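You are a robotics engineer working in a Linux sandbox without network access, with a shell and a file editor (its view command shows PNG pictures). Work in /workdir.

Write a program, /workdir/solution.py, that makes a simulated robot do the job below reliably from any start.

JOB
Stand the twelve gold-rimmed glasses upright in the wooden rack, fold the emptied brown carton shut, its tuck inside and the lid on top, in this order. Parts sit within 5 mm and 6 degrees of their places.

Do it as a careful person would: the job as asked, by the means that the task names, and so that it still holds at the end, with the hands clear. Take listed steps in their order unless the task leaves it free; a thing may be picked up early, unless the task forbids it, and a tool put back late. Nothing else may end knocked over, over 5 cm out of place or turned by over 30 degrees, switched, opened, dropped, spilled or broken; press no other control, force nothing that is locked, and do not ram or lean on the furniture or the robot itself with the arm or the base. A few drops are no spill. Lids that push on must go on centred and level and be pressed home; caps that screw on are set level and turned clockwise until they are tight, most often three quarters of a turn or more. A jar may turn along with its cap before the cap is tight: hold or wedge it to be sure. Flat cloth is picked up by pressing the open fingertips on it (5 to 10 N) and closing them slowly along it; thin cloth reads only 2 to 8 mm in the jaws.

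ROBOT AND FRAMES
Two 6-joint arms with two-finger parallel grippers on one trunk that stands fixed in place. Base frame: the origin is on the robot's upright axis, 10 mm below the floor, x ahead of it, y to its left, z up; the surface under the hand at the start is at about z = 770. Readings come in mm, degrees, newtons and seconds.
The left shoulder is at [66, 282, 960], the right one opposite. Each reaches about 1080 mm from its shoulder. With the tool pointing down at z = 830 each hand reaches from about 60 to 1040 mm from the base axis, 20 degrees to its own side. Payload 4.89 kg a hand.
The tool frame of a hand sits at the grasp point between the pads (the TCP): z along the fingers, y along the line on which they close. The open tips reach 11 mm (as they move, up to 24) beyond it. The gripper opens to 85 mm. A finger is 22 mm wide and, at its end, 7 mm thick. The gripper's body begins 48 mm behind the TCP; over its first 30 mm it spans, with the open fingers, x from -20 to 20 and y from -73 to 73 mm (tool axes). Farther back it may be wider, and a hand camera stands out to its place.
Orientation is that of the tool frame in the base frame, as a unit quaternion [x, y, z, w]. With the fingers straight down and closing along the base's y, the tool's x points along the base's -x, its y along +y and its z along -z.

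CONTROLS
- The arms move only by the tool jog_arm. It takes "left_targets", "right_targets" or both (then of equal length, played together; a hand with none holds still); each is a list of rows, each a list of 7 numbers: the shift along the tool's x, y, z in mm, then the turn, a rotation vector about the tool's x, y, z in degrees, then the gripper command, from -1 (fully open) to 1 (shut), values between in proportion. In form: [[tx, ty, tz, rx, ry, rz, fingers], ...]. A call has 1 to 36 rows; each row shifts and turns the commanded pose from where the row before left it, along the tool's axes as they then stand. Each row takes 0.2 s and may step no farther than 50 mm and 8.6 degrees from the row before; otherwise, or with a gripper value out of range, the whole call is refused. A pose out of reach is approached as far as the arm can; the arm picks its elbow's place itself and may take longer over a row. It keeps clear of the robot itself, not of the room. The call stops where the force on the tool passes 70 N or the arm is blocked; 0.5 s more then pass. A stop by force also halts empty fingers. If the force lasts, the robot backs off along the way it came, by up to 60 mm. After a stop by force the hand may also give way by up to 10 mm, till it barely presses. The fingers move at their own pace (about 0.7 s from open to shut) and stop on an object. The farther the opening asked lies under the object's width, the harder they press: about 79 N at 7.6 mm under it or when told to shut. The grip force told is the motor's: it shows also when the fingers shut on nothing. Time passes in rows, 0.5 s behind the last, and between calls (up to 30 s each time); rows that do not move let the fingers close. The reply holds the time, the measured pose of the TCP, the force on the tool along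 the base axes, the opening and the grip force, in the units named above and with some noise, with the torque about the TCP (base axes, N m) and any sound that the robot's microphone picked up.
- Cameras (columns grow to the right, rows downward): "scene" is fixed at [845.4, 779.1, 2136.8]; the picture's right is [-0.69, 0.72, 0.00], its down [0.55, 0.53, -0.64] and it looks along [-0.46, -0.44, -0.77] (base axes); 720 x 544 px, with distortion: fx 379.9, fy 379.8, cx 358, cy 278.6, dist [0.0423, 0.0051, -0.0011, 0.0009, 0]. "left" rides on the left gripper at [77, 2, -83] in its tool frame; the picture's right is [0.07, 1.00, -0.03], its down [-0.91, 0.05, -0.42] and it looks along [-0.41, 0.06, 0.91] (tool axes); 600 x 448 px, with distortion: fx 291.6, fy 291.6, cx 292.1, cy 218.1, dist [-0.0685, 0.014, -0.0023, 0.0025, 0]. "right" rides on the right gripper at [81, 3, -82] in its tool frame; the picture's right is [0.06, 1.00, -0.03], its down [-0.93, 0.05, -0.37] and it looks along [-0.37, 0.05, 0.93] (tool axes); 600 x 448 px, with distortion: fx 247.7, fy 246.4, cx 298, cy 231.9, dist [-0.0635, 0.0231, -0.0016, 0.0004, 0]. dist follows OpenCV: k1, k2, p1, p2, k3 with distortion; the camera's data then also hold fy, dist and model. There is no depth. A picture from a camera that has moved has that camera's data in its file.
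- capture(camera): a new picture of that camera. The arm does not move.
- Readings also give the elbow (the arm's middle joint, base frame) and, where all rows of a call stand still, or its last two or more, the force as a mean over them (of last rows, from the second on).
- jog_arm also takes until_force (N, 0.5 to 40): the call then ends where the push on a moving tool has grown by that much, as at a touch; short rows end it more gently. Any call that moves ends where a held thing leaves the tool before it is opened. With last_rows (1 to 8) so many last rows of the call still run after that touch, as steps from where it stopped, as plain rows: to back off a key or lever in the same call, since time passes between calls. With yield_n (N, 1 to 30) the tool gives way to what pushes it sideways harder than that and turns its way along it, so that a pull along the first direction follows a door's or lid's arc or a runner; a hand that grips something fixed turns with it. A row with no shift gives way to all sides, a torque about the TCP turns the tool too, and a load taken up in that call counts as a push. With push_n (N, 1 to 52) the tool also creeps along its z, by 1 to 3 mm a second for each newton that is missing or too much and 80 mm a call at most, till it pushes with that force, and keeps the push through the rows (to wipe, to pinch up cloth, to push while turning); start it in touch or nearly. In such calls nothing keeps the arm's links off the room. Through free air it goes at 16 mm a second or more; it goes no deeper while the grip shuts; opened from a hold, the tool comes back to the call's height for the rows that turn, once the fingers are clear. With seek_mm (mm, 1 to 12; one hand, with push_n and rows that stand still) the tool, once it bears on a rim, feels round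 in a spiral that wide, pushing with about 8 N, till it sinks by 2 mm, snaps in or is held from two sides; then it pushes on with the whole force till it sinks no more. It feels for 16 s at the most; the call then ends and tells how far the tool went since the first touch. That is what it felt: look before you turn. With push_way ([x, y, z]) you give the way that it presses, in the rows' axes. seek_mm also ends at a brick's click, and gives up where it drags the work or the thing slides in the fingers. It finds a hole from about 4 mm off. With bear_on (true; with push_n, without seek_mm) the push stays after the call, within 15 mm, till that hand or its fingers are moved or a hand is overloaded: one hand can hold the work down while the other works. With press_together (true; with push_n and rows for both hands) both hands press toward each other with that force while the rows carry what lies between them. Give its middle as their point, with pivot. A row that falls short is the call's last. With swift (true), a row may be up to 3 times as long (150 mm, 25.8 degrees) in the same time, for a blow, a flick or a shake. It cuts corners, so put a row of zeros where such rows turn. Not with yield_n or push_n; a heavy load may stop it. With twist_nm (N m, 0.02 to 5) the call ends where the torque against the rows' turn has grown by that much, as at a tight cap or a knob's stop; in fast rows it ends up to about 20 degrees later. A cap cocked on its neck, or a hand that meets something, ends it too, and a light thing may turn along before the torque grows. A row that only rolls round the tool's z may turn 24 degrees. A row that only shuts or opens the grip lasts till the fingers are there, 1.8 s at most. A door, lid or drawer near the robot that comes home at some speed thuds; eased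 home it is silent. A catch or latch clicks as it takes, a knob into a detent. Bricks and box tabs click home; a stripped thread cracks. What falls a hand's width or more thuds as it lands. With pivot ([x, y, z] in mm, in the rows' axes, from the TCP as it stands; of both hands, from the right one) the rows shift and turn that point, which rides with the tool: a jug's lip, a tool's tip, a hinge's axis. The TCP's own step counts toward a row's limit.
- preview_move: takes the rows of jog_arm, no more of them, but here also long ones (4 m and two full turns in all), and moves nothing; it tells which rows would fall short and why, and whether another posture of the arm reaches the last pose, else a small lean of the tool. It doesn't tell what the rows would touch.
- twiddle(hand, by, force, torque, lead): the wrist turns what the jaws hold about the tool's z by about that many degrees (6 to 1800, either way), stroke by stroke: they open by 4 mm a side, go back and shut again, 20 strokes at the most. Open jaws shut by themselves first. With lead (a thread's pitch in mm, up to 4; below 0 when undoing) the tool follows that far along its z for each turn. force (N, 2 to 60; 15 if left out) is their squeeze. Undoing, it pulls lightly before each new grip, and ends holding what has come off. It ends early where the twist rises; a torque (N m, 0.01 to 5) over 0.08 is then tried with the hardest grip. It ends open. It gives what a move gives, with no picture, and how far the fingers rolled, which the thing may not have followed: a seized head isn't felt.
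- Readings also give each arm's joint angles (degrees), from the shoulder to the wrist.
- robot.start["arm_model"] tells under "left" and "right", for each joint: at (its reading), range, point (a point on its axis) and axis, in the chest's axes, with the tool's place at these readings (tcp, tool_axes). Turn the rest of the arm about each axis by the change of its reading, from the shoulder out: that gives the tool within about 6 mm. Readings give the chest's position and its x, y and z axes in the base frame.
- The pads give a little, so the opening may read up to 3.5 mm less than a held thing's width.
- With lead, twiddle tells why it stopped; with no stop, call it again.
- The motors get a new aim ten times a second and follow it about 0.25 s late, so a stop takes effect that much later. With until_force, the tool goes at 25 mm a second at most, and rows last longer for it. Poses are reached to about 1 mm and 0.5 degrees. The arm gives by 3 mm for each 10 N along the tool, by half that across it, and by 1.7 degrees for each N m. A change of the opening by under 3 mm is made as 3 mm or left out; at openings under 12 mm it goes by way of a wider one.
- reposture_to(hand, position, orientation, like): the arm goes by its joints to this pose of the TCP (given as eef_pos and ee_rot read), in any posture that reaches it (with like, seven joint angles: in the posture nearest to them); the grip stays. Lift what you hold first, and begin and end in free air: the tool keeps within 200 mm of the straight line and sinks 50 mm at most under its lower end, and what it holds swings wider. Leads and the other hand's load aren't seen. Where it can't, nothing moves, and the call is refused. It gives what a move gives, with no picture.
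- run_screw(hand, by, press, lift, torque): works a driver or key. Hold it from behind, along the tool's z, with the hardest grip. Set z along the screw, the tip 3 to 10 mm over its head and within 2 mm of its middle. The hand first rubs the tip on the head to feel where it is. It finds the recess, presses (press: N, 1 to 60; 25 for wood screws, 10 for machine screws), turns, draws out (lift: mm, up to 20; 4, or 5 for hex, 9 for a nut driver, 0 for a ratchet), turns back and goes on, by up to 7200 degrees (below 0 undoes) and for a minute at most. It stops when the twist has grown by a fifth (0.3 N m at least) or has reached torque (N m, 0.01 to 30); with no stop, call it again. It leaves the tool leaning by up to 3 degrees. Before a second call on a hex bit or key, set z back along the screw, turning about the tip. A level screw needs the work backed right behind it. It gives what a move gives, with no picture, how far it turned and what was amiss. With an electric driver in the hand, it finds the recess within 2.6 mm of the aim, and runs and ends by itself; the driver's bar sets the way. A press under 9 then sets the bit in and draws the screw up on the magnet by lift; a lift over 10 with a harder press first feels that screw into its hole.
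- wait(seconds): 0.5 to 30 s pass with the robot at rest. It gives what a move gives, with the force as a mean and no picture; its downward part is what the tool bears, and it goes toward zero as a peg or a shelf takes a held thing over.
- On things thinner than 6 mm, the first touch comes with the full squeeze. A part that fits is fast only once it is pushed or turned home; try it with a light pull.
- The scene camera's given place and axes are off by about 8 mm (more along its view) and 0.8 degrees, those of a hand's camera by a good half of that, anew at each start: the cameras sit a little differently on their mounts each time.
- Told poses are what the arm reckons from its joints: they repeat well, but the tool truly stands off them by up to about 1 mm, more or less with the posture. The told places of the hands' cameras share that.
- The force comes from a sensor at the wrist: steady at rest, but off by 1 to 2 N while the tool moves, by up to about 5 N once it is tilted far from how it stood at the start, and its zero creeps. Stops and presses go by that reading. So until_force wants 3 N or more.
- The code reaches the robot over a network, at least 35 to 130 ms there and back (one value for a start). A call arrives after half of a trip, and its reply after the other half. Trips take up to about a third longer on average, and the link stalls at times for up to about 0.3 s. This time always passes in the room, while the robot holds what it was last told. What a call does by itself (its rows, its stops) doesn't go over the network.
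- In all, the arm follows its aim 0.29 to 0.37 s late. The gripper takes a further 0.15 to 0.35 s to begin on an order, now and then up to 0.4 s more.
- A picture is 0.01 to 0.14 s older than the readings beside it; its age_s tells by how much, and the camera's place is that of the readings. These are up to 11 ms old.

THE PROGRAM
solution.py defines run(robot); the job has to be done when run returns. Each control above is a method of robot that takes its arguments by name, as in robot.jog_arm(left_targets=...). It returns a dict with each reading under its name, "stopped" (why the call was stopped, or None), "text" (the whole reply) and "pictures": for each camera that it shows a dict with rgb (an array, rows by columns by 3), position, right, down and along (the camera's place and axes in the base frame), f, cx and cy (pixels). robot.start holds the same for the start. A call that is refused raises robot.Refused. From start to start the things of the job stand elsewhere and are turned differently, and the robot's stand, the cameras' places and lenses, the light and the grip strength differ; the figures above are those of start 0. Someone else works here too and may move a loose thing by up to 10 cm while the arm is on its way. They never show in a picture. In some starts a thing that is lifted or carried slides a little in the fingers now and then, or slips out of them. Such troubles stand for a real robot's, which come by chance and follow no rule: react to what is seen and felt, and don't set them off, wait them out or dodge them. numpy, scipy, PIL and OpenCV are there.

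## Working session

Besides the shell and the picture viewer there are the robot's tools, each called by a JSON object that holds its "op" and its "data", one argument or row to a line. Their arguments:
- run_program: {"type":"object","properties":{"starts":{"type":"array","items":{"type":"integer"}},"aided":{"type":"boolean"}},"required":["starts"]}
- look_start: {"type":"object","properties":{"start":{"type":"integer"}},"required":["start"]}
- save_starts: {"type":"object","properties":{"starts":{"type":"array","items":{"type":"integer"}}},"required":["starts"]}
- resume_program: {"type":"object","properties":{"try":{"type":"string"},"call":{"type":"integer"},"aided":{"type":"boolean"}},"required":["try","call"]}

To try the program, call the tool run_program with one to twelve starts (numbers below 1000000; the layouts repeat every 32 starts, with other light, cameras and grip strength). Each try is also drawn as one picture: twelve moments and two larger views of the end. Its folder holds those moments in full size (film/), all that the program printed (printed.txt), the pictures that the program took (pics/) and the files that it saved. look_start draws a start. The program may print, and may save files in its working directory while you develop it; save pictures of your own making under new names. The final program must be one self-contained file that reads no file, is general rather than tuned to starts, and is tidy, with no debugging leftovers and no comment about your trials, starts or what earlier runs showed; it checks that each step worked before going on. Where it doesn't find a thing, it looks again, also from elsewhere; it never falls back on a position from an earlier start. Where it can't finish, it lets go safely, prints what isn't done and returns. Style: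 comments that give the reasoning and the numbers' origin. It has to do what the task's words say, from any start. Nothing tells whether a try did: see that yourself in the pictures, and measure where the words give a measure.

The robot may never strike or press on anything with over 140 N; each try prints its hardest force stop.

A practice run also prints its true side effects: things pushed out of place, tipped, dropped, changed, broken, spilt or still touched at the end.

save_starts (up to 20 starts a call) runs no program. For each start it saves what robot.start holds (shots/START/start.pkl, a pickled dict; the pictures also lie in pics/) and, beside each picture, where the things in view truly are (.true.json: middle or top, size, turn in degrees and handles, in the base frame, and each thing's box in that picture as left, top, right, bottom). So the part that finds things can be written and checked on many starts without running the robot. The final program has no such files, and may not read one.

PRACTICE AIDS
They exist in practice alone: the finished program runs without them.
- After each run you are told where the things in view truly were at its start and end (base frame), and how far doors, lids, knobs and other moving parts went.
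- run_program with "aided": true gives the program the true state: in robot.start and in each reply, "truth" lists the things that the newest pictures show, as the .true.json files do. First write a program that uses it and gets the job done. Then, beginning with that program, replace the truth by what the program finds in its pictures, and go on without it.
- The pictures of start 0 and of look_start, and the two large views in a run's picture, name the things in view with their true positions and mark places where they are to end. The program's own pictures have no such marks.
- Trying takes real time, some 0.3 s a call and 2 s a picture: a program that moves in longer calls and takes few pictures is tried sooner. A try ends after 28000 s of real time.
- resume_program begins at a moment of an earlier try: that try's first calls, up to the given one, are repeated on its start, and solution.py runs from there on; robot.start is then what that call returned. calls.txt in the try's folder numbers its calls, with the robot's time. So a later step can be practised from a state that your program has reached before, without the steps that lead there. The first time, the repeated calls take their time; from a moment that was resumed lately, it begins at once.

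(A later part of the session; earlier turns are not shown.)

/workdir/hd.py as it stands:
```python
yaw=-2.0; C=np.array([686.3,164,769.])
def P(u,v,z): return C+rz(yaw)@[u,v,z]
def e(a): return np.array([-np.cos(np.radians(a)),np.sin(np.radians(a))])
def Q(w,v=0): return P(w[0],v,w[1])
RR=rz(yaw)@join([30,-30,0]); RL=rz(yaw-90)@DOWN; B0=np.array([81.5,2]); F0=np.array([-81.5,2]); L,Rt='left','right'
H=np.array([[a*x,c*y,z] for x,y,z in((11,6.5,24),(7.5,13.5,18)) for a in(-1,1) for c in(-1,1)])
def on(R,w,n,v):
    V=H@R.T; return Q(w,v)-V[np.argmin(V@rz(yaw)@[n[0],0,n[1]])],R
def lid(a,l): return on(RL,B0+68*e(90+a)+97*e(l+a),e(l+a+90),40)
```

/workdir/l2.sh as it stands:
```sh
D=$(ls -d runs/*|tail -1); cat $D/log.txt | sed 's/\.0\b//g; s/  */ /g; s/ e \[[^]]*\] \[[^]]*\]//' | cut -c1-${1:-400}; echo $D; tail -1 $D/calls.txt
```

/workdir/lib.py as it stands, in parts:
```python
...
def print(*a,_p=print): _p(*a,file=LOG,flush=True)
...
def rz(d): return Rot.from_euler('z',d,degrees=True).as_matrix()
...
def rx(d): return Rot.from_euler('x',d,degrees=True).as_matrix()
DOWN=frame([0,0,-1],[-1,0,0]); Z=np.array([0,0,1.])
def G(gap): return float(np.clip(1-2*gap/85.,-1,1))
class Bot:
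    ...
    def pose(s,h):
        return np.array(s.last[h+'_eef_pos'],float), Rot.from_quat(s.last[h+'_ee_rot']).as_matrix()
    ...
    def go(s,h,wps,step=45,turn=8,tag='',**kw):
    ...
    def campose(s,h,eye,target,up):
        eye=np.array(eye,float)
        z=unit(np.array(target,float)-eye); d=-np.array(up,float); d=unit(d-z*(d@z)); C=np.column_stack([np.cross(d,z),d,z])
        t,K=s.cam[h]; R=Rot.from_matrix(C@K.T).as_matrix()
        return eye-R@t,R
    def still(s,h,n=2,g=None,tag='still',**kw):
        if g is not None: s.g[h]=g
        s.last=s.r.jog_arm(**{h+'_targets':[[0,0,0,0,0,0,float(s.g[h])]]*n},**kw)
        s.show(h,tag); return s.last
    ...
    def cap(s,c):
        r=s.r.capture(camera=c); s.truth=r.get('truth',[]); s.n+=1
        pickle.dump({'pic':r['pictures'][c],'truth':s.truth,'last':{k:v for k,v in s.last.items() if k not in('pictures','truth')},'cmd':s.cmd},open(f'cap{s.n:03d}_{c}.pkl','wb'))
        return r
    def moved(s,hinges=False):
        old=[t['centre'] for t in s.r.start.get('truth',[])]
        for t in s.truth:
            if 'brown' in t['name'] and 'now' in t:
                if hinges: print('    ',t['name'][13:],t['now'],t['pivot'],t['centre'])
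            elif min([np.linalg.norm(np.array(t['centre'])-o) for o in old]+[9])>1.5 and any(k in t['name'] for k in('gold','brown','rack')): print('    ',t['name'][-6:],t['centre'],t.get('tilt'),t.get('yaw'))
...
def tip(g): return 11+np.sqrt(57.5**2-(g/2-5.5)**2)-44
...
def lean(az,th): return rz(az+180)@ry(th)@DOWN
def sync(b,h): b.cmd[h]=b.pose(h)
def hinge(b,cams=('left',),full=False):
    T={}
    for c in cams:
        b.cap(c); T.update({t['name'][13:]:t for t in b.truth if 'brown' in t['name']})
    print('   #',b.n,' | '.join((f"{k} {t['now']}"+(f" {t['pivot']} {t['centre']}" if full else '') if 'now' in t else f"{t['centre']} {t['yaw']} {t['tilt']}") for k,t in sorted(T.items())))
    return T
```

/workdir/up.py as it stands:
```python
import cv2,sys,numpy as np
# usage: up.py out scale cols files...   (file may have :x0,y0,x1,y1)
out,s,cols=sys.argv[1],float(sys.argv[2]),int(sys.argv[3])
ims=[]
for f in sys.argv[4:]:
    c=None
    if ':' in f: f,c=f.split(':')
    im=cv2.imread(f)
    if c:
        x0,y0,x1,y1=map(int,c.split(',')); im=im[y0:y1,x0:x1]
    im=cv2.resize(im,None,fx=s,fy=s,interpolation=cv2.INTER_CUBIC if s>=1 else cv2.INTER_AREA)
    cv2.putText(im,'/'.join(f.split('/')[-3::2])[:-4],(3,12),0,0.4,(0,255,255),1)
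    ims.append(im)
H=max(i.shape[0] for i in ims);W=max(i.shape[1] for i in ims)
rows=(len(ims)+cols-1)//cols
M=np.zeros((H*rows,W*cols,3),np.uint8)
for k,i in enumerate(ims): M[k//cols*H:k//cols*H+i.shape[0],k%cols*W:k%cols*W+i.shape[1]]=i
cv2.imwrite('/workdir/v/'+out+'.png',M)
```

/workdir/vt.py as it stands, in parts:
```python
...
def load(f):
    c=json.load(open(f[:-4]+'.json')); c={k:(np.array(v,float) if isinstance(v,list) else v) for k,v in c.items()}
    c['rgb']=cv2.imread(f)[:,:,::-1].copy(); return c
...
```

View /workdir/v/a.png

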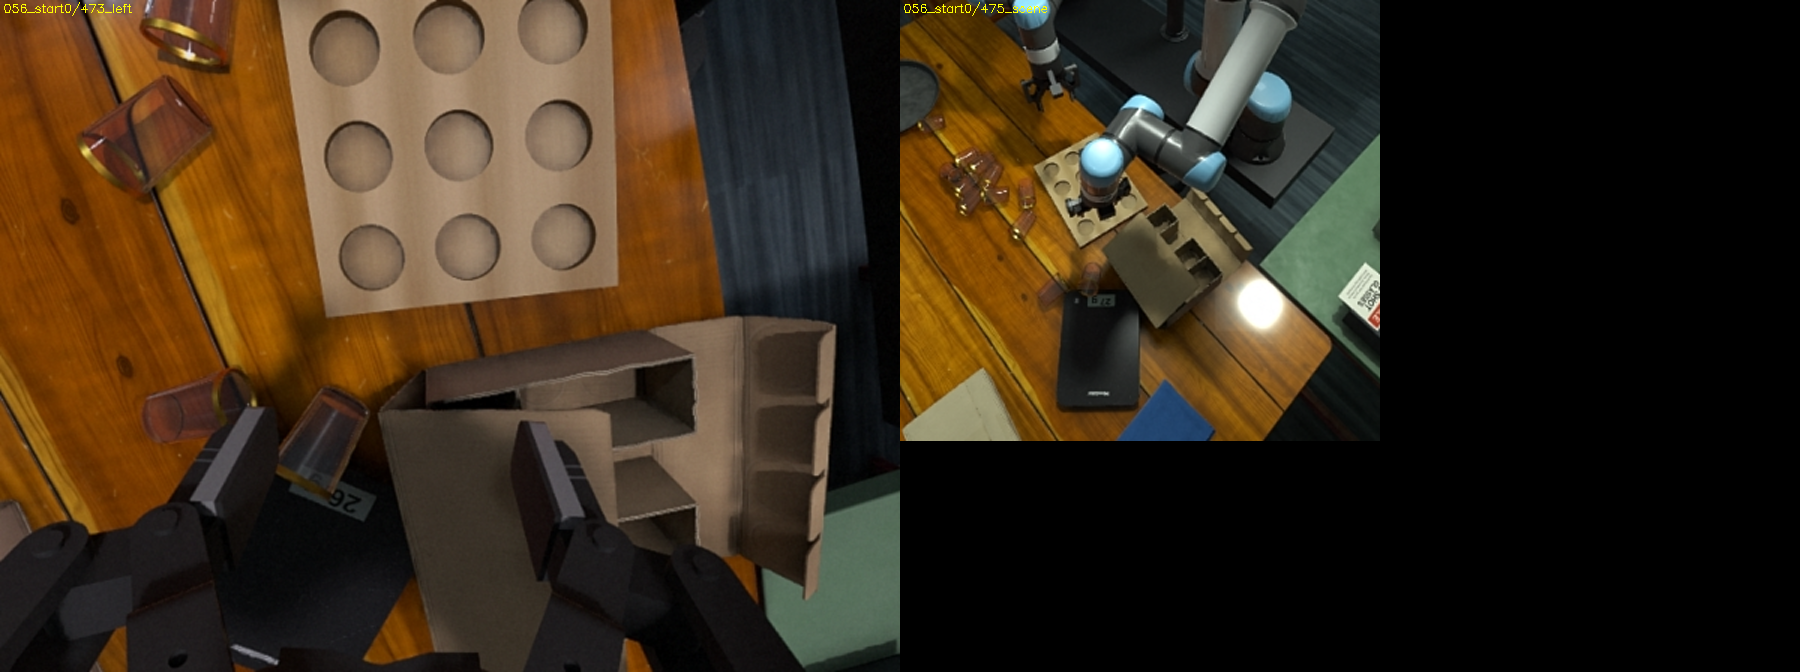

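```bash
cd /workdir && cat e22.py; for s in 13 26 31; do grep '##' runs/037_start$s/log.txt | tr '\n' ';'; echo; done; cat e25.py; grep '#' runs/040_start13/log.txt; cat e19.py; grep -v '^go\|^still' runs/034_start9/log.txt | cut -c1-150
```

```text
def run(robot):
    global yaw,C
    b=Bot(robot)
    c,yaw,pitch,(z0,z1)=carton_truth(robot.start['truth']); sc=pitch[1]/51.3; C=np.r_[c[:2],z0]
    def lid(a,l): return on(RL,sc*(B0+68*e(90+a)+97*e(l+a)),e(l+a+90),50)
    def H():
        b.cap(L); T={t['name'][13:]:t.get('now') for t in b.truth if 'brown' in t['name']}; return T.get('back wall'),T.get('lid')
    st=[40,80]
    def to(a,l):
        n=int(max(abs(a-st[0]),abs(l-st[1]))/3)+2
        b.go(L,[lid(x,y) for x,y in np.linspace(st,[a,l],n)[1:]]); st[:]=a,l
    b.go(Rt,[([420,-350,1000],rz(-90)@DOWN)])
    p=lid(40,80)[0]
    b.go(L,[(np.r_[p[:2],z0+260],RL,1),(p,RL)]); sync(b,L)
    for l in (48,43,38,33,28,45,20,10,0):
        to(40,l); robot.wait(seconds=3); h=H(); to(40,70); robot.wait(seconds=2); print('##',l,h,H())
    to(40,0)
    for a in (25,20,15,10,25,0):
        to(a,0); robot.wait(seconds=3); h=H(); to(42,0); to(42,20); robot.wait(seconds=2); print('##',a,h,H()); to(42,0)
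## 48 (40.1, 48.2) (40.1, 48.2);## 43 (40.1, 43.5) (40.1, 43.5);## 38 (40.0, 38.7) (40.0, 60.7);## 33 (40.0, 34.0) (40.0, 61.0);## 28 (40.0, 29.3) (40.0, 60.7);## 45 (40.0, 45.6) (40.1, 60.8);## 20 (40.0, 21.3) (40.1, 53.7);## 10 (40.0, 10.5) (40.0, 37.4);## 0 (40.0, 0.1) (40.0, 11.3);## 25 (25.1, 0.0) (25.1, 0.0);## 20 (19.6, -0.0) (40.0, 7.5);## 15 (14.9, -0.0) (40.6, 8.1);## 10 (9.7, -0.0) (38.9, 5.8);## 25 (24.9, -0.0) (38.9, 5.9);## 0 (-0.0, -0.0) (29.9, 0.0);
## 48 (40.2, 48.1) (40.2, 48.1);## 43 (40.1, 43.6) (40.1, 43.6);## 38 (40.1, 38.6) (40.2, 62.6);## 33 (40.1, 33.9) (40.2, 63.4);## 28 (40.2, 28.9) (40.2, 63.4);## 45 (40.3, 45.2) (40.3, 63.5);## 20 (40.3, 21.0) (40.4, 55.1);## 10 (40.4, 10.8) (40.4, 30.4);## 0 (40.3, 0.1) (40.3, 0.1);## 25 (25.0, -0.0) (25.0, -0.0);## 20 (20.1, -0.0) (36.1, -0.0);## 15 (14.9, -0.0) (34.9, -0.0);## 10 (9.3, -0.0) (32.0, -0.0);## 25 (25.2, -0.0) (32.0, -0.0);## 0 (-0.0, -0.0) (5.6, -0.0);
## 48 (40.2, 48.1) (40.2, 48.1);## 43 (40.1, 43.3) (40.1, 43.3);## 38 (40.1, 38.3) (40.2, 62.7);## 33 (40.2, 33.8) (40.2, 63.5);## 28 (40.2, 29.1) (40.3, 63.6);## 45 (40.3, 45.1) (40.4, 63.7);## 20 (40.4, 20.4) (40.4, 54.8);## 10 (40.4, 10.6) (40.4, 30.1);## 0 (40.2, -0.0) (40.2, 0.0);## 25 (25.2, -0.0) (25.2, -0.0);## 20 (20.2, -0.0) (36.1, -0.0);## 15 (14.8, -0.0) (34.8, -0.0);## 10 (9.5, -0.0) (32.0, -0.0);## 25 (24.8, -0.0) (32.0, -0.0);## 0 (-0.0, -0.0) (4.5, -0.0);
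def run(robot):
    global yaw,C
    b=Bot(robot)
    c,yaw,pitch,(z0,z1)=carton_truth(robot.start['truth']); sc=pitch[1]/51.3; C=np.r_[c[:2],z0]
    RL=rz(yaw-90)@DOWN
    b.go(Rt,[([420,-350,1000],rz(-90)@DOWN)])
    def pin(a,l,r=112): return Q(sc*(B0+68*e(90+a)+r*e(l+a)),0),rz(yaw)@ry(l+a-90)@rz(-90)@DOWN
    def lid(a,l): return on(RL,sc*(B0+68*e(90+a)+97*e(l+a)),e(l+a+90),50)
    b.go(L,[pin(40,60,190)+(G(40),)]); sync(b,L)
    b.go(L,[pin(40,60),pin(40,60)+(1,)],step=20)
    b.go(L,[pin(40,l) for l in np.linspace(60,23,12)])
    f=lambda a:pin(a,35-a*.3)
    b.go(L,[f(a) for a in np.linspace(40,1,12)]); b.still(L,8); hinge(b,(L,))
    for k in range(8):
        b.go(L,[f(a) for a in np.linspace(1,88,20)]); b.still(L,5)
        if k==0: hinge(b,(L,))
        b.go(L,[f(a) for a in np.linspace(88,1,20)]); b.still(L,8)
    hinge(b,(L,))
    b.go(L,[pin(a,35-a*.8) for a in np.linspace(1,30,10)]); hinge(b,(L,))
    b.go(L,[pin(30,11)+(G(14),),pin(30,11,180)],step=10); robot.wait(seconds=3); hinge(b,(L,))
    b.go(L,[(Q([0,230],50),RL,1),(Q([170,230],50),RL),lid(50,50)]); sync(b,L)
    b.go(L,[lid(50,l) for l in np.linspace(50,0,12)]+[lid(a,0) for a in np.linspace(50,0,16)]); robot.wait(seconds=3); hinge(b,(L,))
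    b.go(L,[lid(a,0) for a in np.linspace(0,50,22)]); robot.wait(seconds=3); hinge(b,(L,))
    b.go(L,[lid(a,0) for a in np.linspace(50,0,16)])
    for k in range(30): robot.wait(seconds=30)
    hinge(b,(L,))
    b.go(L,[lid(a,0) for a in np.linspace(0,50,22)]); robot.wait(seconds=3); hinge(b,(L,))
   # 1 [707.0, 235.0, 800.0] -73.0 0 | back wall 0.6 | lid 35.1
   # 2 [706.0, 235.0, 800.0] -72.0 0 | back wall 89.0 | lid 7.8
   # 3 [706.0, 232.0, 800.0] -72.0 0 | back wall 6.7 | lid 27.8
   # 4 [706.0, 232.0, 800.0] -72.0 0 | back wall 36.4 | lid 4.2
   # 5 [706.0, 232.0, 800.0] -72.0 0 | back wall 90.0 | front wall 90.0
   # 6 [706.0, 232.0, 800.0] -72.0 0 | back wall 90.0 | front wall 90.0
   # 7 [706.0, 232.0, 800.0] -72.0 0 | back wall 90.0 | lid 90.4
   # 8 [706.0, 232.0, 800.0] -72.0 0 | back wall 90.0 | front wall 90.0
   # 9 [706.0, 232.0, 800.0] -72.0 0 | back wall 90.0 | lid 90.4
yaw=1.4; C=np.array([674,155.4,760.]); sc=0.98
def lid(a,l): return on(RL,sc*(B0+68*e(90+a)+97*e(l+a)),e(l+a+90),0)
def run(robot):
    b=Bot(robot); b.g={L:1,Rt:-1}
    arc=[lid(x,0) for x in np.linspace(0,60,30)]+[lid(60,x) for x in np.linspace(3,66,22)]
    def shut(): b.go(L,arc[::-2]+arc[:1])
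    def rel(tag): b.go(L,arc); robot.wait(seconds=3); print(tag); hinge(b,(L,))
    b.go(L,arc[30:]); robot.wait(seconds=3); hinge(b,(L,))
    shut(); rel('plain')
    shut()
    for k in range(4): robot.wait(seconds=30)
    rel('held')
    shut(); b.still(L,12,push_n=40); b.still(L,10,push_n=40); sync(b,L); rel('pressed')
    shut(); b.go(L,[on(RL,[74*sc,71*sc],[0,1],0)],step=8); b.still(L,12,push_n=20)
    sync(b,L); p=b.cmd[L][0]; b.go(L,[(p+[0,80,0],RL),(p+[0,-80,0],RL),(p,RL)],step=10,push_n=6); sync(b,L)
    b.go(L,[on(RL,[74*sc,72*sc],[0,1],0),lid(1,0)],step=8); rel('stroked')
    shut(); b.still(L,5,push_n=8); sync(b,L); p=b.cmd[L][0]
    b.go(L,[(p+[-60,0,260],RL)],step=140,swift=True); print('swift'); hinge(b,(L,))
   # 1 [674.0, 155.0, 792.0] -89.0 0 | back wall 76.5 | lid 37.6
plain
   # 2 [674.0, 155.0, 792.0] -89.0 0 | back wall 79.2 | lid 34.6
held
   # 3 [673.0, 155.0, 792.0] -89.0 0 | back wall 77.0 | lid 37.3
pressed
   # 4 [681.0, 156.0, 792.0] -89.0 0 | back wall 76.6 | lid 22.3
stroked
   # 5 [756.0, 187.0, 792.0] -88.0 0 | back wall 90.0 | lid 74.3
swift
   # 6 [756.0, 187.0, 792.0] -88.0 0 | slotted tuck 40.6
```

```bash
cd /workdir && for r in 031 036 038 051; do echo == $r; sed -n '/^def run/,$p' runs/${r}_start0/solution.py | tail -8 | cut -c1-260; grep '#' runs/${r}_start0/log.txt | tail -4| sed 's/\.0\b//g' | cut -c1-260; done
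```

```text
== 031
    b.go(Rt,[(p+[-5,0,15],RR),on(RR,[-110,75],[-1,0],-20),on(RR,[-110,52],[-1,0],-20)],step=8); sync(b,Rt); hinge(b,(Rt,),True)
    b.go(Rt,[on(RR,[-86,52],[-1,0],-20)],step=6); b.still(Rt,3)
    b.still(Rt,14,push_n=14,push_way=[float(x) for x in RR.T@rz(yaw)@[1,0,0]]); hinge(b,(Rt,),True)
    sync(b,Rt); b.go(Rt,[on(RR,[-110,52],[-1,0],-20),on(RR,[-200,152],[-1,0],-50)],step=8)
    sync(b,L); p=b.cmd[L][0]
    b.go(L,[(p+20*Z,RL)],step=2); b.still(L,4); hinge(b,(L,Rt),True)
    b.go(L,[(p+120*Z,RL)],step=8); b.still(L,4); hinge(b,(L,Rt),True)
    robot.wait(seconds=20); hinge(b,(L,Rt),True)
   # 2 [693, 169, 802] -88 0 | front wall -0 [612, 165, 771] [612, 166, 804] | top flap 0.4 [612, 166, 837] [638, 167, 837]
   # 4 [687, 168, 802] -88 0 | lid -0 [771, 171, 839] [708, 169, 842] | top flap -0 [600, 164, 837] [626, 165, 839]
   # 6 [687, 168, 802] -88 0 | lid 0 [802, 172, 831] [748, 170, 861] | slotted tuck 0.4 [498, 160, 803] [504, 160, 811]
   # 8 [687, 168, 802] -88 0 | lid 0 [802, 172, 831] [748, 170, 861] | slotted tuck 0.4 [498, 160, 803] [504, 160, 811]
== 036
    p=b.cmd[Rt][0]; b.go(Rt,[(p+d,RR),(p,RR)],step=10,push_n=8,push_way=W([0,0,-1])); hinge(b,(Rt,),True)
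    b.go(Rt,[(p+[-10,0,20],RR),(p+[-50,0,10],RR)],step=10); sync(b,Rt)
    def low(u):
        p=on(RR,[u,0],[-1,0],-85)[0]; p[2]=on(RR,[u,1.5],[0,1],-85)[0][2]; return p,RR
    b.go(Rt,[low(-125),low(-88)],step=10); b.still(Rt,10,push_n=8,push_way=W([1,0,0])); hinge(b,(Rt,),True)
    p=b.cmd[Rt][0]; b.go(Rt,[(p+d,RR),(p,RR)],step=10,push_n=7,push_way=W([1,0,0])); hinge(b,(Rt,),True)
    b.go(Rt,[(p+[-40,0,5],RR),(p+[-120,0,140],RR)],step=15)
    p=b.cmd[L][0]; b.go(L,[(p+25*Z,RL)],step=2);  b.go(L,[(p+120*Z,RL)],step=8); robot.wait(seconds=5); hinge(b,(L,Rt),True)
   # 2 [693, 167, 802] -88 0 | lid -0 [774, 171, 839] [712, 168, 839] | top flap 0 [612, 164, 837] [638, 165, 837]
   # 3 [693, 167, 802] -88 0 | lid -0 [774, 171, 839] [712, 168, 839] | top flap 0.4 [611, 164, 837] [638, 165, 837]
   # 4 [695, 168, 802] -87 0 | lid -0 [776, 172, 839] [713, 169, 839] | top flap 0.4 [613, 163, 837] [640, 165, 837]
   # 6 [688, 168, 802] -87 0 | lid 0 [802, 174, 831] [748, 171, 861] | slotted tuck 0.4 [498, 158, 803] [504, 158, 811]
== 038
    b.go(Rt,[on(RR,[-100,90],[0,1],-85)]); sync(b,Rt)
    for v in (-90,-60,-30,0,30,60,90):
        b.go(Rt,[on(RR,[-76,78],[0,1],v),on(RR,[-76,70],[0,1],v)],step=10); p=b.cmd[Rt][0]
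        b.still(Rt,20,push_n=40,push_way=W([0,0,-1]))
        if v in(0,90): hinge(b,(Rt,),True)
        sync(b,Rt); b.go(Rt,[(p+25*Z,RR)],step=8); sync(b,Rt)
    b.go(Rt,[(p+[-120,-150,100],RR)],step=15)
    p=b.cmd[L][0]; b.go(L,[(p+25*Z,RL)],step=2);  b.go(L,[(p+120*Z,RL)],step=8); robot.wait(seconds=5); hinge(b,(L,Rt),True)
   # 1 [691, 168, 802] -87 0 | front wall -0 [610, 164, 771] [610, 164, 804] | top flap -0 [610, 164, 837] [636, 165, 837]
   # 2 [691, 168, 802] -88 0 | lid -0 [772, 171, 839] [710, 169, 839] | top flap -0 [610, 165, 837] [636, 166, 837]
   # 4 [688, 168, 802] -88 0 | lid 0 [802, 173, 831] [748, 171, 861] | slotted tuck 0.4 [498, 160, 803] [504, 160, 811]
== 051
    p,R=b.cmd[L]; b.go(L,[(p+25*Z,R)],step=3); b.go(L,[(p+120*Z,R)])
    t=hinge(b,(L,Rt),True)['']; yaw=t['yaw']+91.3; C=np.r_[t['centre'][:2],769]+rz(yaw)@[.8,-15,0]
    RR=rz(yaw)@join([30,-30,0]); RL=rz(yaw-90)@DOWN; R0=rz(yaw)@join([20,-50,0]); RV=rz(yaw)@join([15,0,0])
    b.go(L,[(P(53,51.3,160),RL,1),(P(53,51.3,65+24+2),RL)]); b.still(L,5,push_n=10,bear_on=True)
    b.go(Rt,[on(RV,[-225,90],[-1,0],-77)]); sync(b,Rt)
    b.go(Rt,[on(RV,w,[-1,0],-77) for w in ([-215,25],[-180,35],[-157,46])],step=5); hinge(b,(Rt,),True)
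    b.go(Rt,[on(RV,w,[-1,0],-77) for w in ([-163,50],[-163,90],[-140,90],[-140,60],[-142,45],[-140,38])],step=4); hinge(b,(Rt,),True)
    b.go(Rt,[on(RV,w,[-1,0],-77) for w in ([-130,100],[-230,100])],step=10); hinge(b,(Rt,),True)
   # 2 [688, 168, 802] -88 0 | lid 0 [798, 173, 833] [741, 170, 859] | slotted tuck 0.4 [498, 160, 803] [504, 160, 811]
   # 3 [689, 168, 802] -88 0 | back wall -0 [770, 171, 771] [770, 171, 806] | lid -0 [770, 171, 840] [708, 169, 840]
   # 4 [689, 168, 802] -88 0 | back wall -0 [771, 171, 771] [771, 171, 806] | lid -0 [771, 171, 840] [708, 169, 840]
   # 5 [689, 168, 802] -88 0 | back wall -0 [771, 171, 771] [771, 171, 806] | lid -0 [771, 171, 840] [708, 169, 840]
```

```bash
cd /workdir && cat > e38.py <<'E'
yaw=2.5; C=np.array([690,153,769.])
def run(robot):
    global C,yaw
    b=Bot(robot); b.g={L:1,Rt:1}; z0=769; K=np.array([694,-105,769.]); R=rz(16)@DOWN
    def rack():
        b.cap(Rt); t=[t for t in b.truth if 'rack' in t['name']][0]; print('RACK',t['centre'],t['yaw'],t['tilt']); return t
    def move(g,S,R,top):
        b.go(Rt,[(np.r_[b.cmd[Rt][0][:2],top],b.cmd[Rt][1]),(np.r_[g[:2],top],R,G(3))]); sync(b,Rt); b.cap(Rt); b.go(Rt,[(g+27*Z,R)]); b.go(Rt,[(g-6*Z,R)],step=5,until_force=4); b.still(Rt,1,G(17.8))
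        b.go(Rt,[(np.r_[g[:2],top],R),(np.r_[S[:2],top],R),(S+15*Z,R)],step=20); b.go(Rt,[(S-16*Z,R)],step=3,until_force=4); b.still(Rt,1,1)
    b.go(Rt,[([464,-50,1000],DOWN)])
    for s in (1,-1): move(K+rz(16)@[0,s*31.25,8+63.3],K+rz(16)@[-160,-60+s*40,63.3],R,z0+150)
    b.go(Rt,[(b.cmd[Rt][0]+70*Z,R),(K+125*Z,R,G(44))]); sync(b,Rt); rack()
    b.go(Rt,[(K+Z*(18+tip(44)+5),R)],step=10,until_force=5); b.go(Rt,[(K+Z*(0+tip(44)),R)],step=2,until_force=4)
    p=b.pose(Rt)[0]+Z*2; print('tip at',p[2]-2-tip(44)-z0); b.go(Rt,[(p,R),(p,R,1)]); b.still(Rt,2); rack()
    b.go(Rt,[(p+12*Z,R)],step=3); b.still(Rt,3); rack()
    b.go(Rt,[(p+95*Z,R)],step=8); b.still(Rt,3); rack()
    R2=rz(yaw)@DOWN; h=p[2]-z0
    b.go(Rt,[(P(0,-115,h+95),R2)],step=8); rack()
    b.go(Rt,[(P(0,-115,h+80),R2)],step=3,until_force=4); rack()
    sync(b,L); q,Q=b.cmd[L]; b.go(L,[(q+20*Z,Q)],step=4); b.go(L,[(q+[0,40,40],Q),(q+[-50,200,60],rz(yaw+90)@DOWN)]); hinge(b,(L,),True)
    b.go(Rt,[(P(0,0,h+80),R2)],step=6); rack()
    b.go(Rt,[(P(0,0,h+60),R2)],step=2,until_force=14); b.still(Rt,3); rack(); hinge(b,(L,),True)
    b.still(Rt,1,G(44)); sync(b,Rt); b.go(Rt,[(b.cmd[Rt][0]+100*Z,R2)],step=12); t=rack(); hinge(b,(L,),True)
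    K2=np.array(t['centre'])-9*Z
    for s in (1,-1): move(K+rz(16)@[-160,-60+s*40,63.3],K2+rz(t['yaw']+90)@[0,s*31.25,8+63.3],R2,z0+222)
    b.go(Rt,[(b.cmd[Rt][0]+100*Z,R2),([480,-100,950],rz(180+30)@DOWN if 0 else lean(40,35))]); hinge(b,(L,Rt,'scene'),True); b.moved()
E
cat lib.py hd.py e38.py > solution.py
```

```text
(no output)
```

{"op": "resume_program", "data": {
  "try": "031_start0",
  "call": 376,
  "aided": true
}}

```text
start 0: the program ran to its end; ended at 845 s after 67 calls; force stops 0; side effects: none; picture: runs/057_start0/film.png
truly, at the start (base frame, mm): wooden glass rack middle [694.0, -105.0, 778.0], turned -74.0 degrees; gold-rimmed shot glass middle [853.0, 236.0, 803.0], turned -93.0 degrees; gold-rimmed shot glass middle [850.0, 185.0, 803.0], turned -93.0 degrees; gold-rimmed shot glass middle [848.0, 134.0, 803.0], turned -93.0 degrees; gold-rimmed shot glass middle [845.0, 82.0, 803.0], turned -93.0 degrees; gold-rimmed shot glass middle [800.0, 239.0, 803.0], turned -93.0 degrees; gold-rimmed shot glass middle [798.0, 188.0, 803.0], turned -93.0 degrees; gold-rimmed shot glass middle [795.0, 136.0, 803.0], turned -93.0 degrees; gold-rimmed shot glass middle [792.0, 85.0, 803.0], turned -93.0 degrees; gold-rimmed shot glass middle [748.0, 242.0, 803.0], turned -93.0 degrees; gold-rimmed shot glass middle [745.0, 190.0, 803.0], turned -93.0 degrees; gold-rimmed shot glass middle [742.0, 139.0, 803.0], turned -93.0 degrees; gold-rimmed shot glass middle [739.0, 88.0, 803.0], turned -93.0 degrees; brown carton middle [796.0, 162.0, 802.0], turned -93.0 degrees; kitchen scale tare button middle [664.0, 374.0, 789.0], slid to -0.0 (shut 0.0, open 2.0); brown carton slotted tuck middle [604.0, 172.0, 782.0], turned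 to 40.0 degrees (shut 0.0, open 80.0)
truly, at the end (base frame, mm): wooden glass rack middle [689.0, 154.0, 853.0], turned -88.0 degrees; gold-rimmed shot glass middle [691.0, 186.0, 884.0], turned -99.0 degrees; gold-rimmed shot glass middle [696.0, 61.0, 884.0], turned 51.0 degrees; gold-rimmed shot glass middle [632.0, 120.0, 887.0], turned -108.0 degrees; gold-rimmed shot glass middle [634.0, 59.0, 887.0], turned 56.0 degrees; gold-rimmed shot glass middle [693.0, 123.0, 884.0], turned 63.0 degrees; gold-rimmed shot glass middle [629.0, 183.0, 887.0], turned -108.0 degrees; gold-rimmed shot glass middle [758.0, 64.0, 881.0], turned 50.0 degrees; gold-rimmed shot glass middle [749.0, 249.0, 881.0], turned -108.0 degrees; gold-rimmed shot glass middle [627.0, 244.0, 887.0], turned -109.0 degrees; gold-rimmed shot glass middle [755.0, 126.0, 881.0], turned 51.0 degrees; gold-rimmed shot glass middle [688.0, 247.0, 884.0], turned -108.0 degrees; gold-rimmed shot glass middle [753.0, 188.0, 881.0], turned 54.0 degrees; brown carton middle [686.0, 169.0, 802.0], turned -88.0 degrees; kitchen scale tare button middle [664.0, 374.0, 789.0], slid to -0.0 (shut 0.0, open 2.0); kitchen scale middle [687.0, 474.0, 778.0], turned -46.0 degrees
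truly, parts that move: kitchen scale tare button slides from 0 (shut) to 2 (open) mm: -0 at the start, -0 to -0 on the way, -0 at the end; brown carton slotted tuck turns from 0 (shut) to 80 (open) degrees: 40 at the start, 0.3 to 40 on the way, 0.3 at the end; brown carton lid turns from 0 (shut) to 100 (open) degrees: -0 at the start, -0 to -0 on the way, -0 at the end; brown carton top flap turns from 0 (shut) to 100 (open) degrees: -0 at the start, -0 to -0 on the way, -0 at the end
```

```bash
cd /workdir && sh l2.sh 170
```

```text
go r t 698 [ 464.7 -48.9 1000.4] F [0.5, -0.9, 0] gap 0 62.1 
go r t 700.6 [686.7 -74.6 919.2] F [0, -1.3, -0.5] gap 1.9 0.1 
go r t 701.9 [685.3 -74. 867.6] F [0.3, -2, 0] gap 1.9 0.1 
go r t 704.1 [684.9 -74.2 834.9] F [0, -1.7, 0.5] gap 1.9 0.1 
still r t 709.9 [685.1 -73.6 834.8] F [0.2, -1.76, 1.64] gap 9.9 0.1 
go r t 714.3 [ 544.7 -167.8 847.5] F [0.4, -1.3, -0.3] gap 10.3 0 
go r t 717 [ 544.9 -167.5 827.2] F [0.8, -1.4, -0.1] gap 10.3 0.1 stopped in row 10 (right hand): the force on the tool changed by as much as was asked; the commanded pos
still r t 719.1 [ 545.4 -167.8 827.2] F [0.12, -1.87, 0.08] gap 0 63.1 
go r t 721.4 [ 701.9 -134.5 918.1] F [0, -1.3, -0.1] gap 1.9 0.1 
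go r t 722.8 [ 702.7 -135.1 867.7] F [-0.6, -1.3, 0] gap 1.9 0 
go r t 725 [ 702.8 -135.2 835.4] F [-0.3, -1.1, 0.7] gap 1.9 0.2 
still r t 730.8 [ 703.1 -135.3 835.2] F [0.16, -0.93, 1.96] gap 12.5 0.1 
go r t 735.1 [ 567.2 -244.6 848. ] F [0, -1.3, -0.8] gap 12.5 0 
go r t 737.6 [ 567.1 -244.3 828. ] F [0.7, -1.3, 0.3] gap 12.5 0.1 stopped in row 9 (right hand): the force on the tool changed by as much as was asked; the commanded pos
still r t 739.7 [ 567.4 -244.6 827.5] F [0.15, -1.3, 0.43] gap 0 62.8 
go r t 742.8 [ 694.2 -104.9 894. ] F [-0.2, -1.5, 0] gap 44.5 0 
RACK [694, -106, 778] -74 0
go r t 747 [ 693.8 -105.8 814.1] F [0.2, -1.1, 0.1] gap 44.5 0.1 
go r t 749.7 [ 693.1 -105.5 799.1] F [-0.1, -0.8, 0] gap 44.5 0.1 stopped in row 10 (right hand): the force on the tool changed by as much as was asked; the commanded pos
tip at 8.018242584318386
go r t 751.5 [ 692.9 -105.9 801.6] F [2, -0.8, 1.6] gap 23.6 78.9 
still r t 752.7 [ 692.8 -105.9 801.6] F [2.25, -0.66, 1.66] gap 23.6 78.8 
RACK [693, -106, 778] -74 0
go r t 754.4 [ 692.5 -106. 812.9] F [0.1, -1.3, -9.3] gap 23.6 78.8 
still r t 755.8 [ 692.6 -106.1 812.8] F [0.34, -1.5, -9.67] gap 23.6 78.8 
RACK [693, -106, 790] -74 0
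go r t 758.9 [ 692.9 -106.6 895.1] F [0.4, -1.6, -9.4] gap 23.6 78.6 
still r t 760.3 [ 692.9 -106.6 895. ] F [0.25, -1.54, -9.42] gap 23.6 78.7 
RACK [693, -107, 872] -74 0
go r t 764.8 [695.1 37.6 895. ] F [0, -1.8, -9.1] gap 23.6 78.1 
RACK [695, 37, 872] -87 0
go r t 766.8 [694.8 37.8 880.8] F [0.5, -1.6, -9.4] gap 23.6 78.8 
RACK [695, 37, 858] -87 0
go l t 769.6 [669.1 217.8 868.2] F [1, 0.6, -0.7] gap 0 63 
go l t 775.4 [620.8 417.9 909.2] F [0.8, 0.5, -0.1] gap 0 62.7 
 # 9 [688, 168, 802] -87 0 | lid -0 [773, 172, 839] [711, 169, 843]
go r t 781.3 [690.1 153.3 880.1] F [0, -0.9, -9.7] gap 23.6 78.8 
RACK [690, 153, 857] -87 0
go r t 783.5 [690.1 153.6 877.2] F [-0.4, -1, -5.5] gap 23.6 78.8 stopped in row 7 (right hand): the force on the tool changed by as much as was asked; the commanded pose
still r t 784.9 [690.1 153.6 877.3] F [-0.29, -1.1, -7.82] gap 23.6 78.6 
RACK [690, 153, 854] -87 1
 # 12 [688, 168, 802] -87 0 | lid -0 [772, 172, 839] [710, 169, 842] | top flap -0 [595, 164, 836] [621, 165, 841]
still r t 786.5 [689.6 154.1 877.5] F [0.3, -1.2, -2.08] gap 44.1 0.2 
go r t 789.1 [689.2 154. 976.7] F [0.1, -1.6, -0.1] gap 44.1 0 
RACK [690, 153, 853] -88 3
 # 14 [687, 168, 802] -88 0 | lid -0 [772, 172, 839] [709, 169, 842]
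go r t 792.2 [ 546.3 -168.9 989.6] F [0.1, -0.9, -0.3] gap 4.2 0 
go r t 793.8 [ 544.5 -168.2 859.8] F [-0.1, -0.8, -0.3] gap 4.2 0 
go r t 796 [ 544.8 -168.2 826.9] F [0.5, -1.2, -0.1] gap 3.4 0 
still r t 802 [ 544.8 -168.3 827.3] F [0.5, -1.7, 1.01] gap 10.6 0 
go r t 809.4 [688.3 184.3 930.2] F [0.4, -1.4, -0.1] gap 12.2 0.1 
go r t 811.8 [688.5 184. 911.4] F [0.5, -1.1, -0.6] gap 14.8 0 stopped in row 9 (right hand): the force on the tool changed by as much as was asked; the commanded pose no
still r t 813.5 [688.4 184.1 912.3] F [0.44, -1.19, -0.19] gap 0 63.4 
go r t 817.7 [ 567.7 -245. 992.1] F [0.7, -0.6, -0.1] gap 1.9 0.1 
go r t 819.4 [ 568. -245.4 858.5] F [0, -1.4, -0.1] gap 1.9 0 
go r t 821.6 [ 568.1 -245.4 826.5] F [0.2, -1.5, 0.4] gap 1.9 0.1 
still r t 827.4 [ 568.4 -245.4 827. ] F [0.81, -1.55, 0.96] gap 10.3 0 
go r t 834.8 [692.1 123. 930.1] F [0, -1.2, -0.9] gap 13.7 0.1 
go r t 837.5 [692.7 122.8 910.3] F [0.5, -1.2, 1.8] gap 13.3 0.1 stopped in row 10 (right hand): the force on the tool changed by as much as was asked; the commanded pose
still r t 839.6 [692.4 122.8 910.3] F [0.01, -1.13, -0.2] gap 0 60.2 
go r t 844.9 [480.6 -98.6 949.3] F [-0.1, -2.1, 0.4] gap 0 60.7 
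 # 19 [686, 169, 802] -88 0
 s rack [689, 154, 853] 3 -88
 glass [691, 186, 884] 3 -99
 glass [696, 61, 884] 3 51
 glass [632, 120, 887] 3 -108
 glass [634, 59, 887] 3 56
 glass [693, 123, 884] 3 63
 glass [629, 183, 887] 3 -108
 glass [758, 64, 881] 3 50
 glass [749, 249, 881] 3 -108
 glass [627, 244, 887] 3 -109
 glass [755, 126, 881] 3 51
 glass [688, 247, 884] 3 -108
 glass [753, 188, 881] 3 54
 carton [686, 169, 802] 0 -88
runs/057_start0
443 845.2 s capture
```

```bash
cd /workdir && python up.py a 1.4 2 $(ls runs/057_start0/pics/*left.png|tail -1) $(ls runs/057_start0/pics/*right.png|tail -1)
```

```text
(no output)
```

View /workdir/v/a.png

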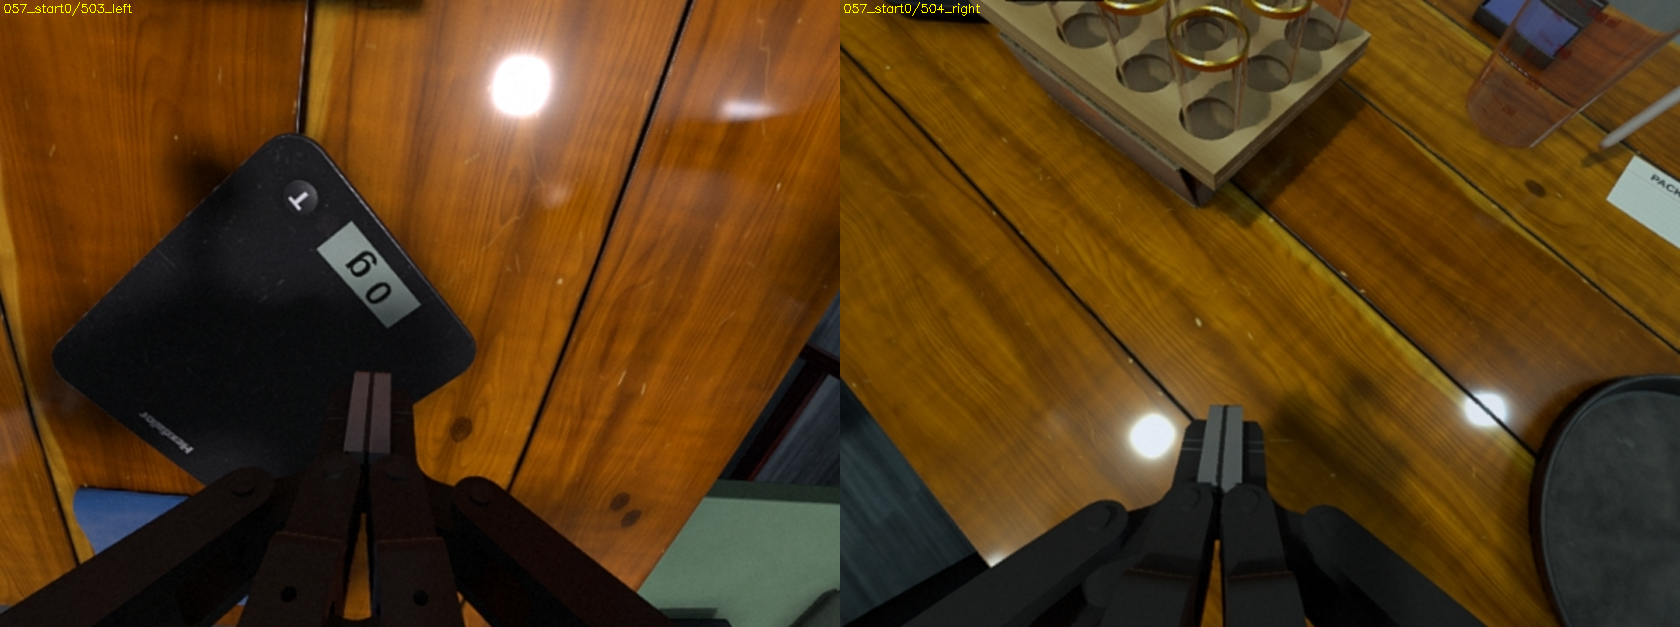

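```bash
cd /workdir && python - <<'E'
s=open('e38.py').read()
a=s.index("    R2=rz(yaw)@DOWN"); b=s.index("    b.still(Rt,1,G(44))")
s=s[:a]+'''    R2=rz(yaw+90)@DOWN; h=p[2]-z0
    q,Q=b.pose(L); w=q+Q@[11,0,24]-Z*3
    b.go(L,[(w-rx(-x)@Q@[11,0,24],rx(-x)@Q) for x in np.linspace(0,25,9)])
    b.go(Rt,[(p+95*Z+rz(16)@[-80,0,0],R)],step=10); b.go(Rt,[(P(0,-170,h+95),R2),(P(0,-50,h+95),R2)],step=10,turn=4); rack()
    b.go(Rt,[(P(0,-50,h+55),R2)],step=2,until_force=14); b.still(Rt,3); rack(); hinge(b,(L,),True)
'''+s[b:]
s=s.replace("    K2=np.array","    sync(b,L); q,Q=b.cmd[L]; b.go(L,[(q+20*Z+[0,10,0],Q)],step=4); b.go(L,[(q+[0,80,40],Q),b.campose(L,P(-150,260,190),P(0,80,40),Z)]); hinge(b,(L,),True)\n    K2=np.array")
s=s.replace("[0,s*31.25,8+63.3],R2,z0+222)","[0,s*31.25,8+63.3],DOWN,z0+222)")
open('e39.py','w').write(s)
E
cat lib.py hd.py e39.py > solution.py
```

```text
(no output)
```

{"op": "resume_program", "data": {
  "try": "031_start0",
  "call": 376,
  "aided": true
}}

```text
start 0: the program ran to its end; ended at 851 s after 66 calls; force stops 0; side effects: none; picture: runs/058_start0/film.png
truly, at the start (base frame, mm): wooden glass rack middle [694.0, -105.0, 778.0], turned -74.0 degrees; gold-rimmed shot glass middle [853.0, 236.0, 803.0], turned -93.0 degrees; gold-rimmed shot glass middle [850.0, 185.0, 803.0], turned -93.0 degrees; gold-rimmed shot glass middle [848.0, 134.0, 803.0], turned -93.0 degrees; gold-rimmed shot glass middle [845.0, 82.0, 803.0], turned -93.0 degrees; gold-rimmed shot glass middle [800.0, 239.0, 803.0], turned -93.0 degrees; gold-rimmed shot glass middle [798.0, 188.0, 803.0], turned -93.0 degrees; gold-rimmed shot glass middle [795.0, 136.0, 803.0], turned -93.0 degrees; gold-rimmed shot glass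 middle [792.0, 85.0, 803.0], turned -93.0 degrees; gold-rimmed shot glass middle [748.0, 242.0, 803.0], turned -93.0 degrees; gold-rimmed shot glass middle [745.0, 190.0, 803.0], turned -93.0 degrees; gold-rimmed shot glass middle [742.0, 139.0, 803.0], turned -93.0 degrees; gold-rimmed shot glass middle [739.0, 88.0, 803.0], turned -93.0 degrees; brown carton middle [796.0, 162.0, 802.0], turned -93.0 degrees; kitchen scale tare button middle [664.0, 374.0, 789.0], slid to -0.0 (shut 0.0, open 2.0); brown carton slotted tuck middle [604.0, 172.0, 782.0], turned to 40.0 degrees (shut 0.0, open 80.0)
truly, at the end (base frame, mm): wooden glass rack middle [692.0, 103.0, 849.0], turned 3.0 degrees; gold-rimmed shot glass middle [661.0, 99.0, 880.0], turned -95.0 degrees; gold-rimmed shot glass middle [786.0, 106.0, 880.0], turned 141.0 degrees; gold-rimmed shot glass middle [727.0, 44.0, 880.0], turned -17.0 degrees; gold-rimmed shot glass middle [789.0, 45.0, 880.0], turned 147.0 degrees; gold-rimmed shot glass middle [722.0, 105.0, 881.0], turned 61.0 degrees; gold-rimmed shot glass middle [664.0, 39.0, 880.0], turned -18.0 degrees; gold-rimmed shot glass middle [783.0, 169.0, 880.0], turned 140.0 degrees; gold-rimmed shot glass middle [597.0, 159.0, 880.0], turned -18.0 degrees; gold-rimmed shot glass middle [604.0, 38.0, 880.0], turned -18.0 degrees; gold-rimmed shot glass middle [720.0, 167.0, 880.0], turned 142.0 degrees; gold-rimmed shot glass middle [600.0, 97.0, 880.0], turned -18.0 degrees; gold-rimmed shot glass middle [658.0, 164.0, 880.0], turned 145.0 degrees; brown carton middle [690.0, 167.0, 802.0], turned -87.0 degrees; kitchen scale tare button middle [664.0, 374.0, 789.0], slid to -0.0 (shut 0.0, open 2.0); kitchen scale middle [687.0, 474.0, 778.0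], turned -46.0 degrees
truly, parts that move: kitchen scale tare button slides from 0 (shut) to 2 (open) mm: -0 at the start, -0 to -0 on the way, -0 at the end; brown carton slotted tuck turns from 0 (shut) to 80 (open) degrees: 40 at the start, 0.3 to 40 on the way, 0.3 at the end; brown carton lid turns from 0 (shut) to 100 (open) degrees: -0 at the start, -0 to -0 on the way, -0 at the end; brown carton top flap turns from 0 (shut) to 100 (open) degrees: -0 at the start, -0 to -0 on the way, -0 at the end
```

```bash
cd /workdir && sh l2.sh 190 | sed -n '29,$p' | grep -v '^go r.*gap [0-9]\{1,2\}\.\?[0-9]\? 0'
```

```text
RACK [695, -104, 873] -74 0
go l t 761.4 [672.7 228.1 864.9] F [1.4, -1.7, 36.5] gap 0 68.9 
go r t 764.7 [ 617.3 -126.1 895.8] F [0.7, -1.3, -9.6] gap 23.6 78.8 
go r t 772.1 [692.2 102.9 897.7] F [0.2, -1.9, -9.6] gap 23.6 78.8 
RACK [692, 103, 875] 3 1
go r t 776.6 [693. 104. 872.2] F [0.6, -1.7, -4.7] gap 23.6 78.6 stopped in row 18 (right hand): the force on the tool changed by as much as was asked; the commanded pose now lies on the row
still r t 778 [693. 104. 872.2] F [0.54, -1.5, -5.22] gap 23.6 78.5 
RACK [693, 104, 849] 3 0
 # 9 [691, 169, 802] -88 0 | lid -0 [772, 172, 839] [710, 169, 839] | slotted tuck 0.3 [662, 167, 837] [662, 167, 827]
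still r t 780 [693. 104. 872.4] F [0.17, -1.32, -1.58] gap 44.1 0.1 
RACK [693, 104, 849] 3 0
 # 11 [691, 169, 802] -88 0 | lid -0 [772, 172, 839] [710, 169, 839] | slotted tuck 0.3 [662, 167, 837] [662, 167, 827]
go l t 785.8 [673.1 238.5 884.3] F [1.1, 0.8, -0.8] gap 0 63.1 
go l t 792.6 [585.5 360.2 871. ] F [1.7, 1.2, -1.1] gap 0 62.4 
 # 12 [691, 169, 802] -88 0 | lid -0 [772, 172, 839] [710, 169, 839]
still r t 805.6 [ 545.4 -169.1 827. ] F [0.54, -1.03, 2.12] gap 10.3 0 
still r t 817.1 [659.4 100.9 908.4] F [0.52, -0.91, -0.36] gap 0 63.4 
still r t 829.6 [ 567.2 -245.1 827.6] F [1.39, -0.85, 2.36] gap 11.8 0.1 
still r t 841 [721.9 105.6 907.8] F [0.34, -1.34, 0.41] gap 0 62 
go r t 851 [ 478.9 -101.3 951.4] F [-0.2, -2.2, 0] gap 0 62.4 
 # 17 [690, 167, 802] -87 0
 s rack [692, 103, 849] 0 3
 glass [661, 99, 880] 0 -95
 glass [786, 106, 880] 0 141
 glass [727, 44, 880] 0 -17
 glass [789, 45, 880] 0 147
 glass [722, 105, 881] 3 61
 glass [664, 39, 880] 0 -18
 glass [783, 169, 880] 0 140
 glass [597, 159, 880] 0 -18
 glass [604, 38, 880] 0 -18
 glass [720, 167, 880] 0 142
 glass [600, 97, 880] 0 -18
 glass [658, 164, 880] 0 145
 carton [690, 167, 802] 0 -87
runs/058_start0
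442 851.4 s capture
```

```bash
cd /workdir && cat > mc.py <<'E'
import sys,pickle,glob,cv2,numpy as np
# usage: mc.py out scale cols rundir n n n ...
out,s,cols,d=sys.argv[1],float(sys.argv[2]),int(sys.argv[3]),sys.argv[4]
ims=[]
for n in sys.argv[5:]:
    if not n.isdigit(): d=n; continue
    f=glob.glob(f'runs/{d}/cap{int(n):03d}_*.pkl')[0]; im=pickle.load(open(f,'rb'))['pic']['rgb'][:,:,::-1].copy()
    im=cv2.resize(im,None,fx=s,fy=s,interpolation=cv2.INTER_CUBIC if s>=1 else cv2.INTER_AREA); cv2.putText(im,f[5:-4],(3,12),0,0.4,(0,255,255),1); ims.append(im)
H=max(i.shape[0] for i in ims);W=max(i.shape[1] for i in ims); rows=(len(ims)+cols-1)//cols
M=np.zeros((H*rows,W*cols,3),np.uint8)
for k,i in enumerate(ims): M[k//cols*H:k//cols*H+i.shape[0],k%cols*W:k%cols*W+i.shape[1]]=i
cv2.imwrite('/workdir/v/'+out+'.png',M)
E
grep CAP runs/014_start0/log.txt | tr '\n' ';' | sed 's/CAP //g' | cut -c1-900; python mc.py a 1 3 014_start0 1 2 3 4 6 7 11 12 13
python - <<'E'
import pickle,numpy as np
for s in range(0,32,3):
    st=pickle.load(open(f'/workdir/shots/{s}/start.pkl','rb'))
    print(s,[(c,round(p['f']),p['rgb'].shape[:2],p.get('model')) for c,p in st['pictures'].items()])
print(st['pictures']['left'].keys())
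E
```

```text
1 left survey;2 right survey;3 left calib;4 left calib;5 left calib;6 left calib;7 right calib;8 right calib;9 right calib;10 right calib;11 left over;12 left carry;13 left hover;14 left placed;15 left over;16 left carry;17 left hover;18 left placed;19 left over;20 left carry;21 left hover;22 left placed;23 left over;24 left carry;25 left hover;26 left placed;27 left over;28 left carry;29 left hover;30 left placed;31 left over;32 left carry;33 left hover;34 left placed;35 left over;36 left regrip;37 left lifted;38 right offer;39 right carry;40 right hover;41 right placed;42 left over;43 left regrip;44 left lifted;45 right offer;46 right carry;47 right hover;48 right placed;49 left over;50 left regrip;51 left lifted;52 right offer;53 right carry;54 right hover;55 right placed;56 left over;57 left regrip;58 left lifted;59 right offer;60 right carry;61 right hover;62 right placed;63 left ov
0 [('scene', 380, (544, 720), 'radial'), ('right', 248, (448, 600), 'radial'), ('left', 292, (448, 600), 'radial')]
3 [('scene', 428, (544, 720), 'radial'), ('right', 303, (448, 600), 'radial'), ('left', 325, (448, 600), 'radial')]
6 [('scene', 352, (544, 720), 'radial'), ('right', 306, (448, 600), 'radial'), ('left', 261, (448, 600), 'radial')]
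9 [('scene', 317, (544, 720), 'radial'), ('right', 272, (448, 600), 'radial'), ('left', 277, (448, 600), 'radial')]
12 [('scene', 424, (544, 720), 'radial'), ('right', 302, (448, 600), 'radial'), ('left', 255, (448, 600), 'radial')]
15 [('scene', 382, (544, 720), 'radial'), ('right', 268, (448, 600), 'radial'), ('left', 262, (448, 600), 'radial')]
18 [('scene', 383, (544, 720), 'radial'), ('right', 304, (448, 600), 'radial'), ('left', 266, (448, 600), 'radial')]
21 [('scene', 334, (544, 720), 'radial'), ('right', 284, (448, 600), 'radial'), ('left', 294, (448, 600), 'radial')]
24 [('scene', 461, (544, 720), 'radial'), ('right', 284, (448, 600), 'radial'), ('left', 263, (448, 600), 'radial')]
27 [('scene', 406, (544, 720), 'radial'), ('right', 285, (448, 600), 'radial'), ('left', 307, (448, 600), 'radial')]
30 [('scene', 434, (544, 720), 'radial'), ('right', 274, (448, 600), 'radial'), ('left', 256, (448, 600), 'radial')]
dict_keys(['position', 'right', 'down', 'along', 'f', 'cx', 'cy', 'fy', 'dist', 'model', 'age_s', 'rgb'])
```

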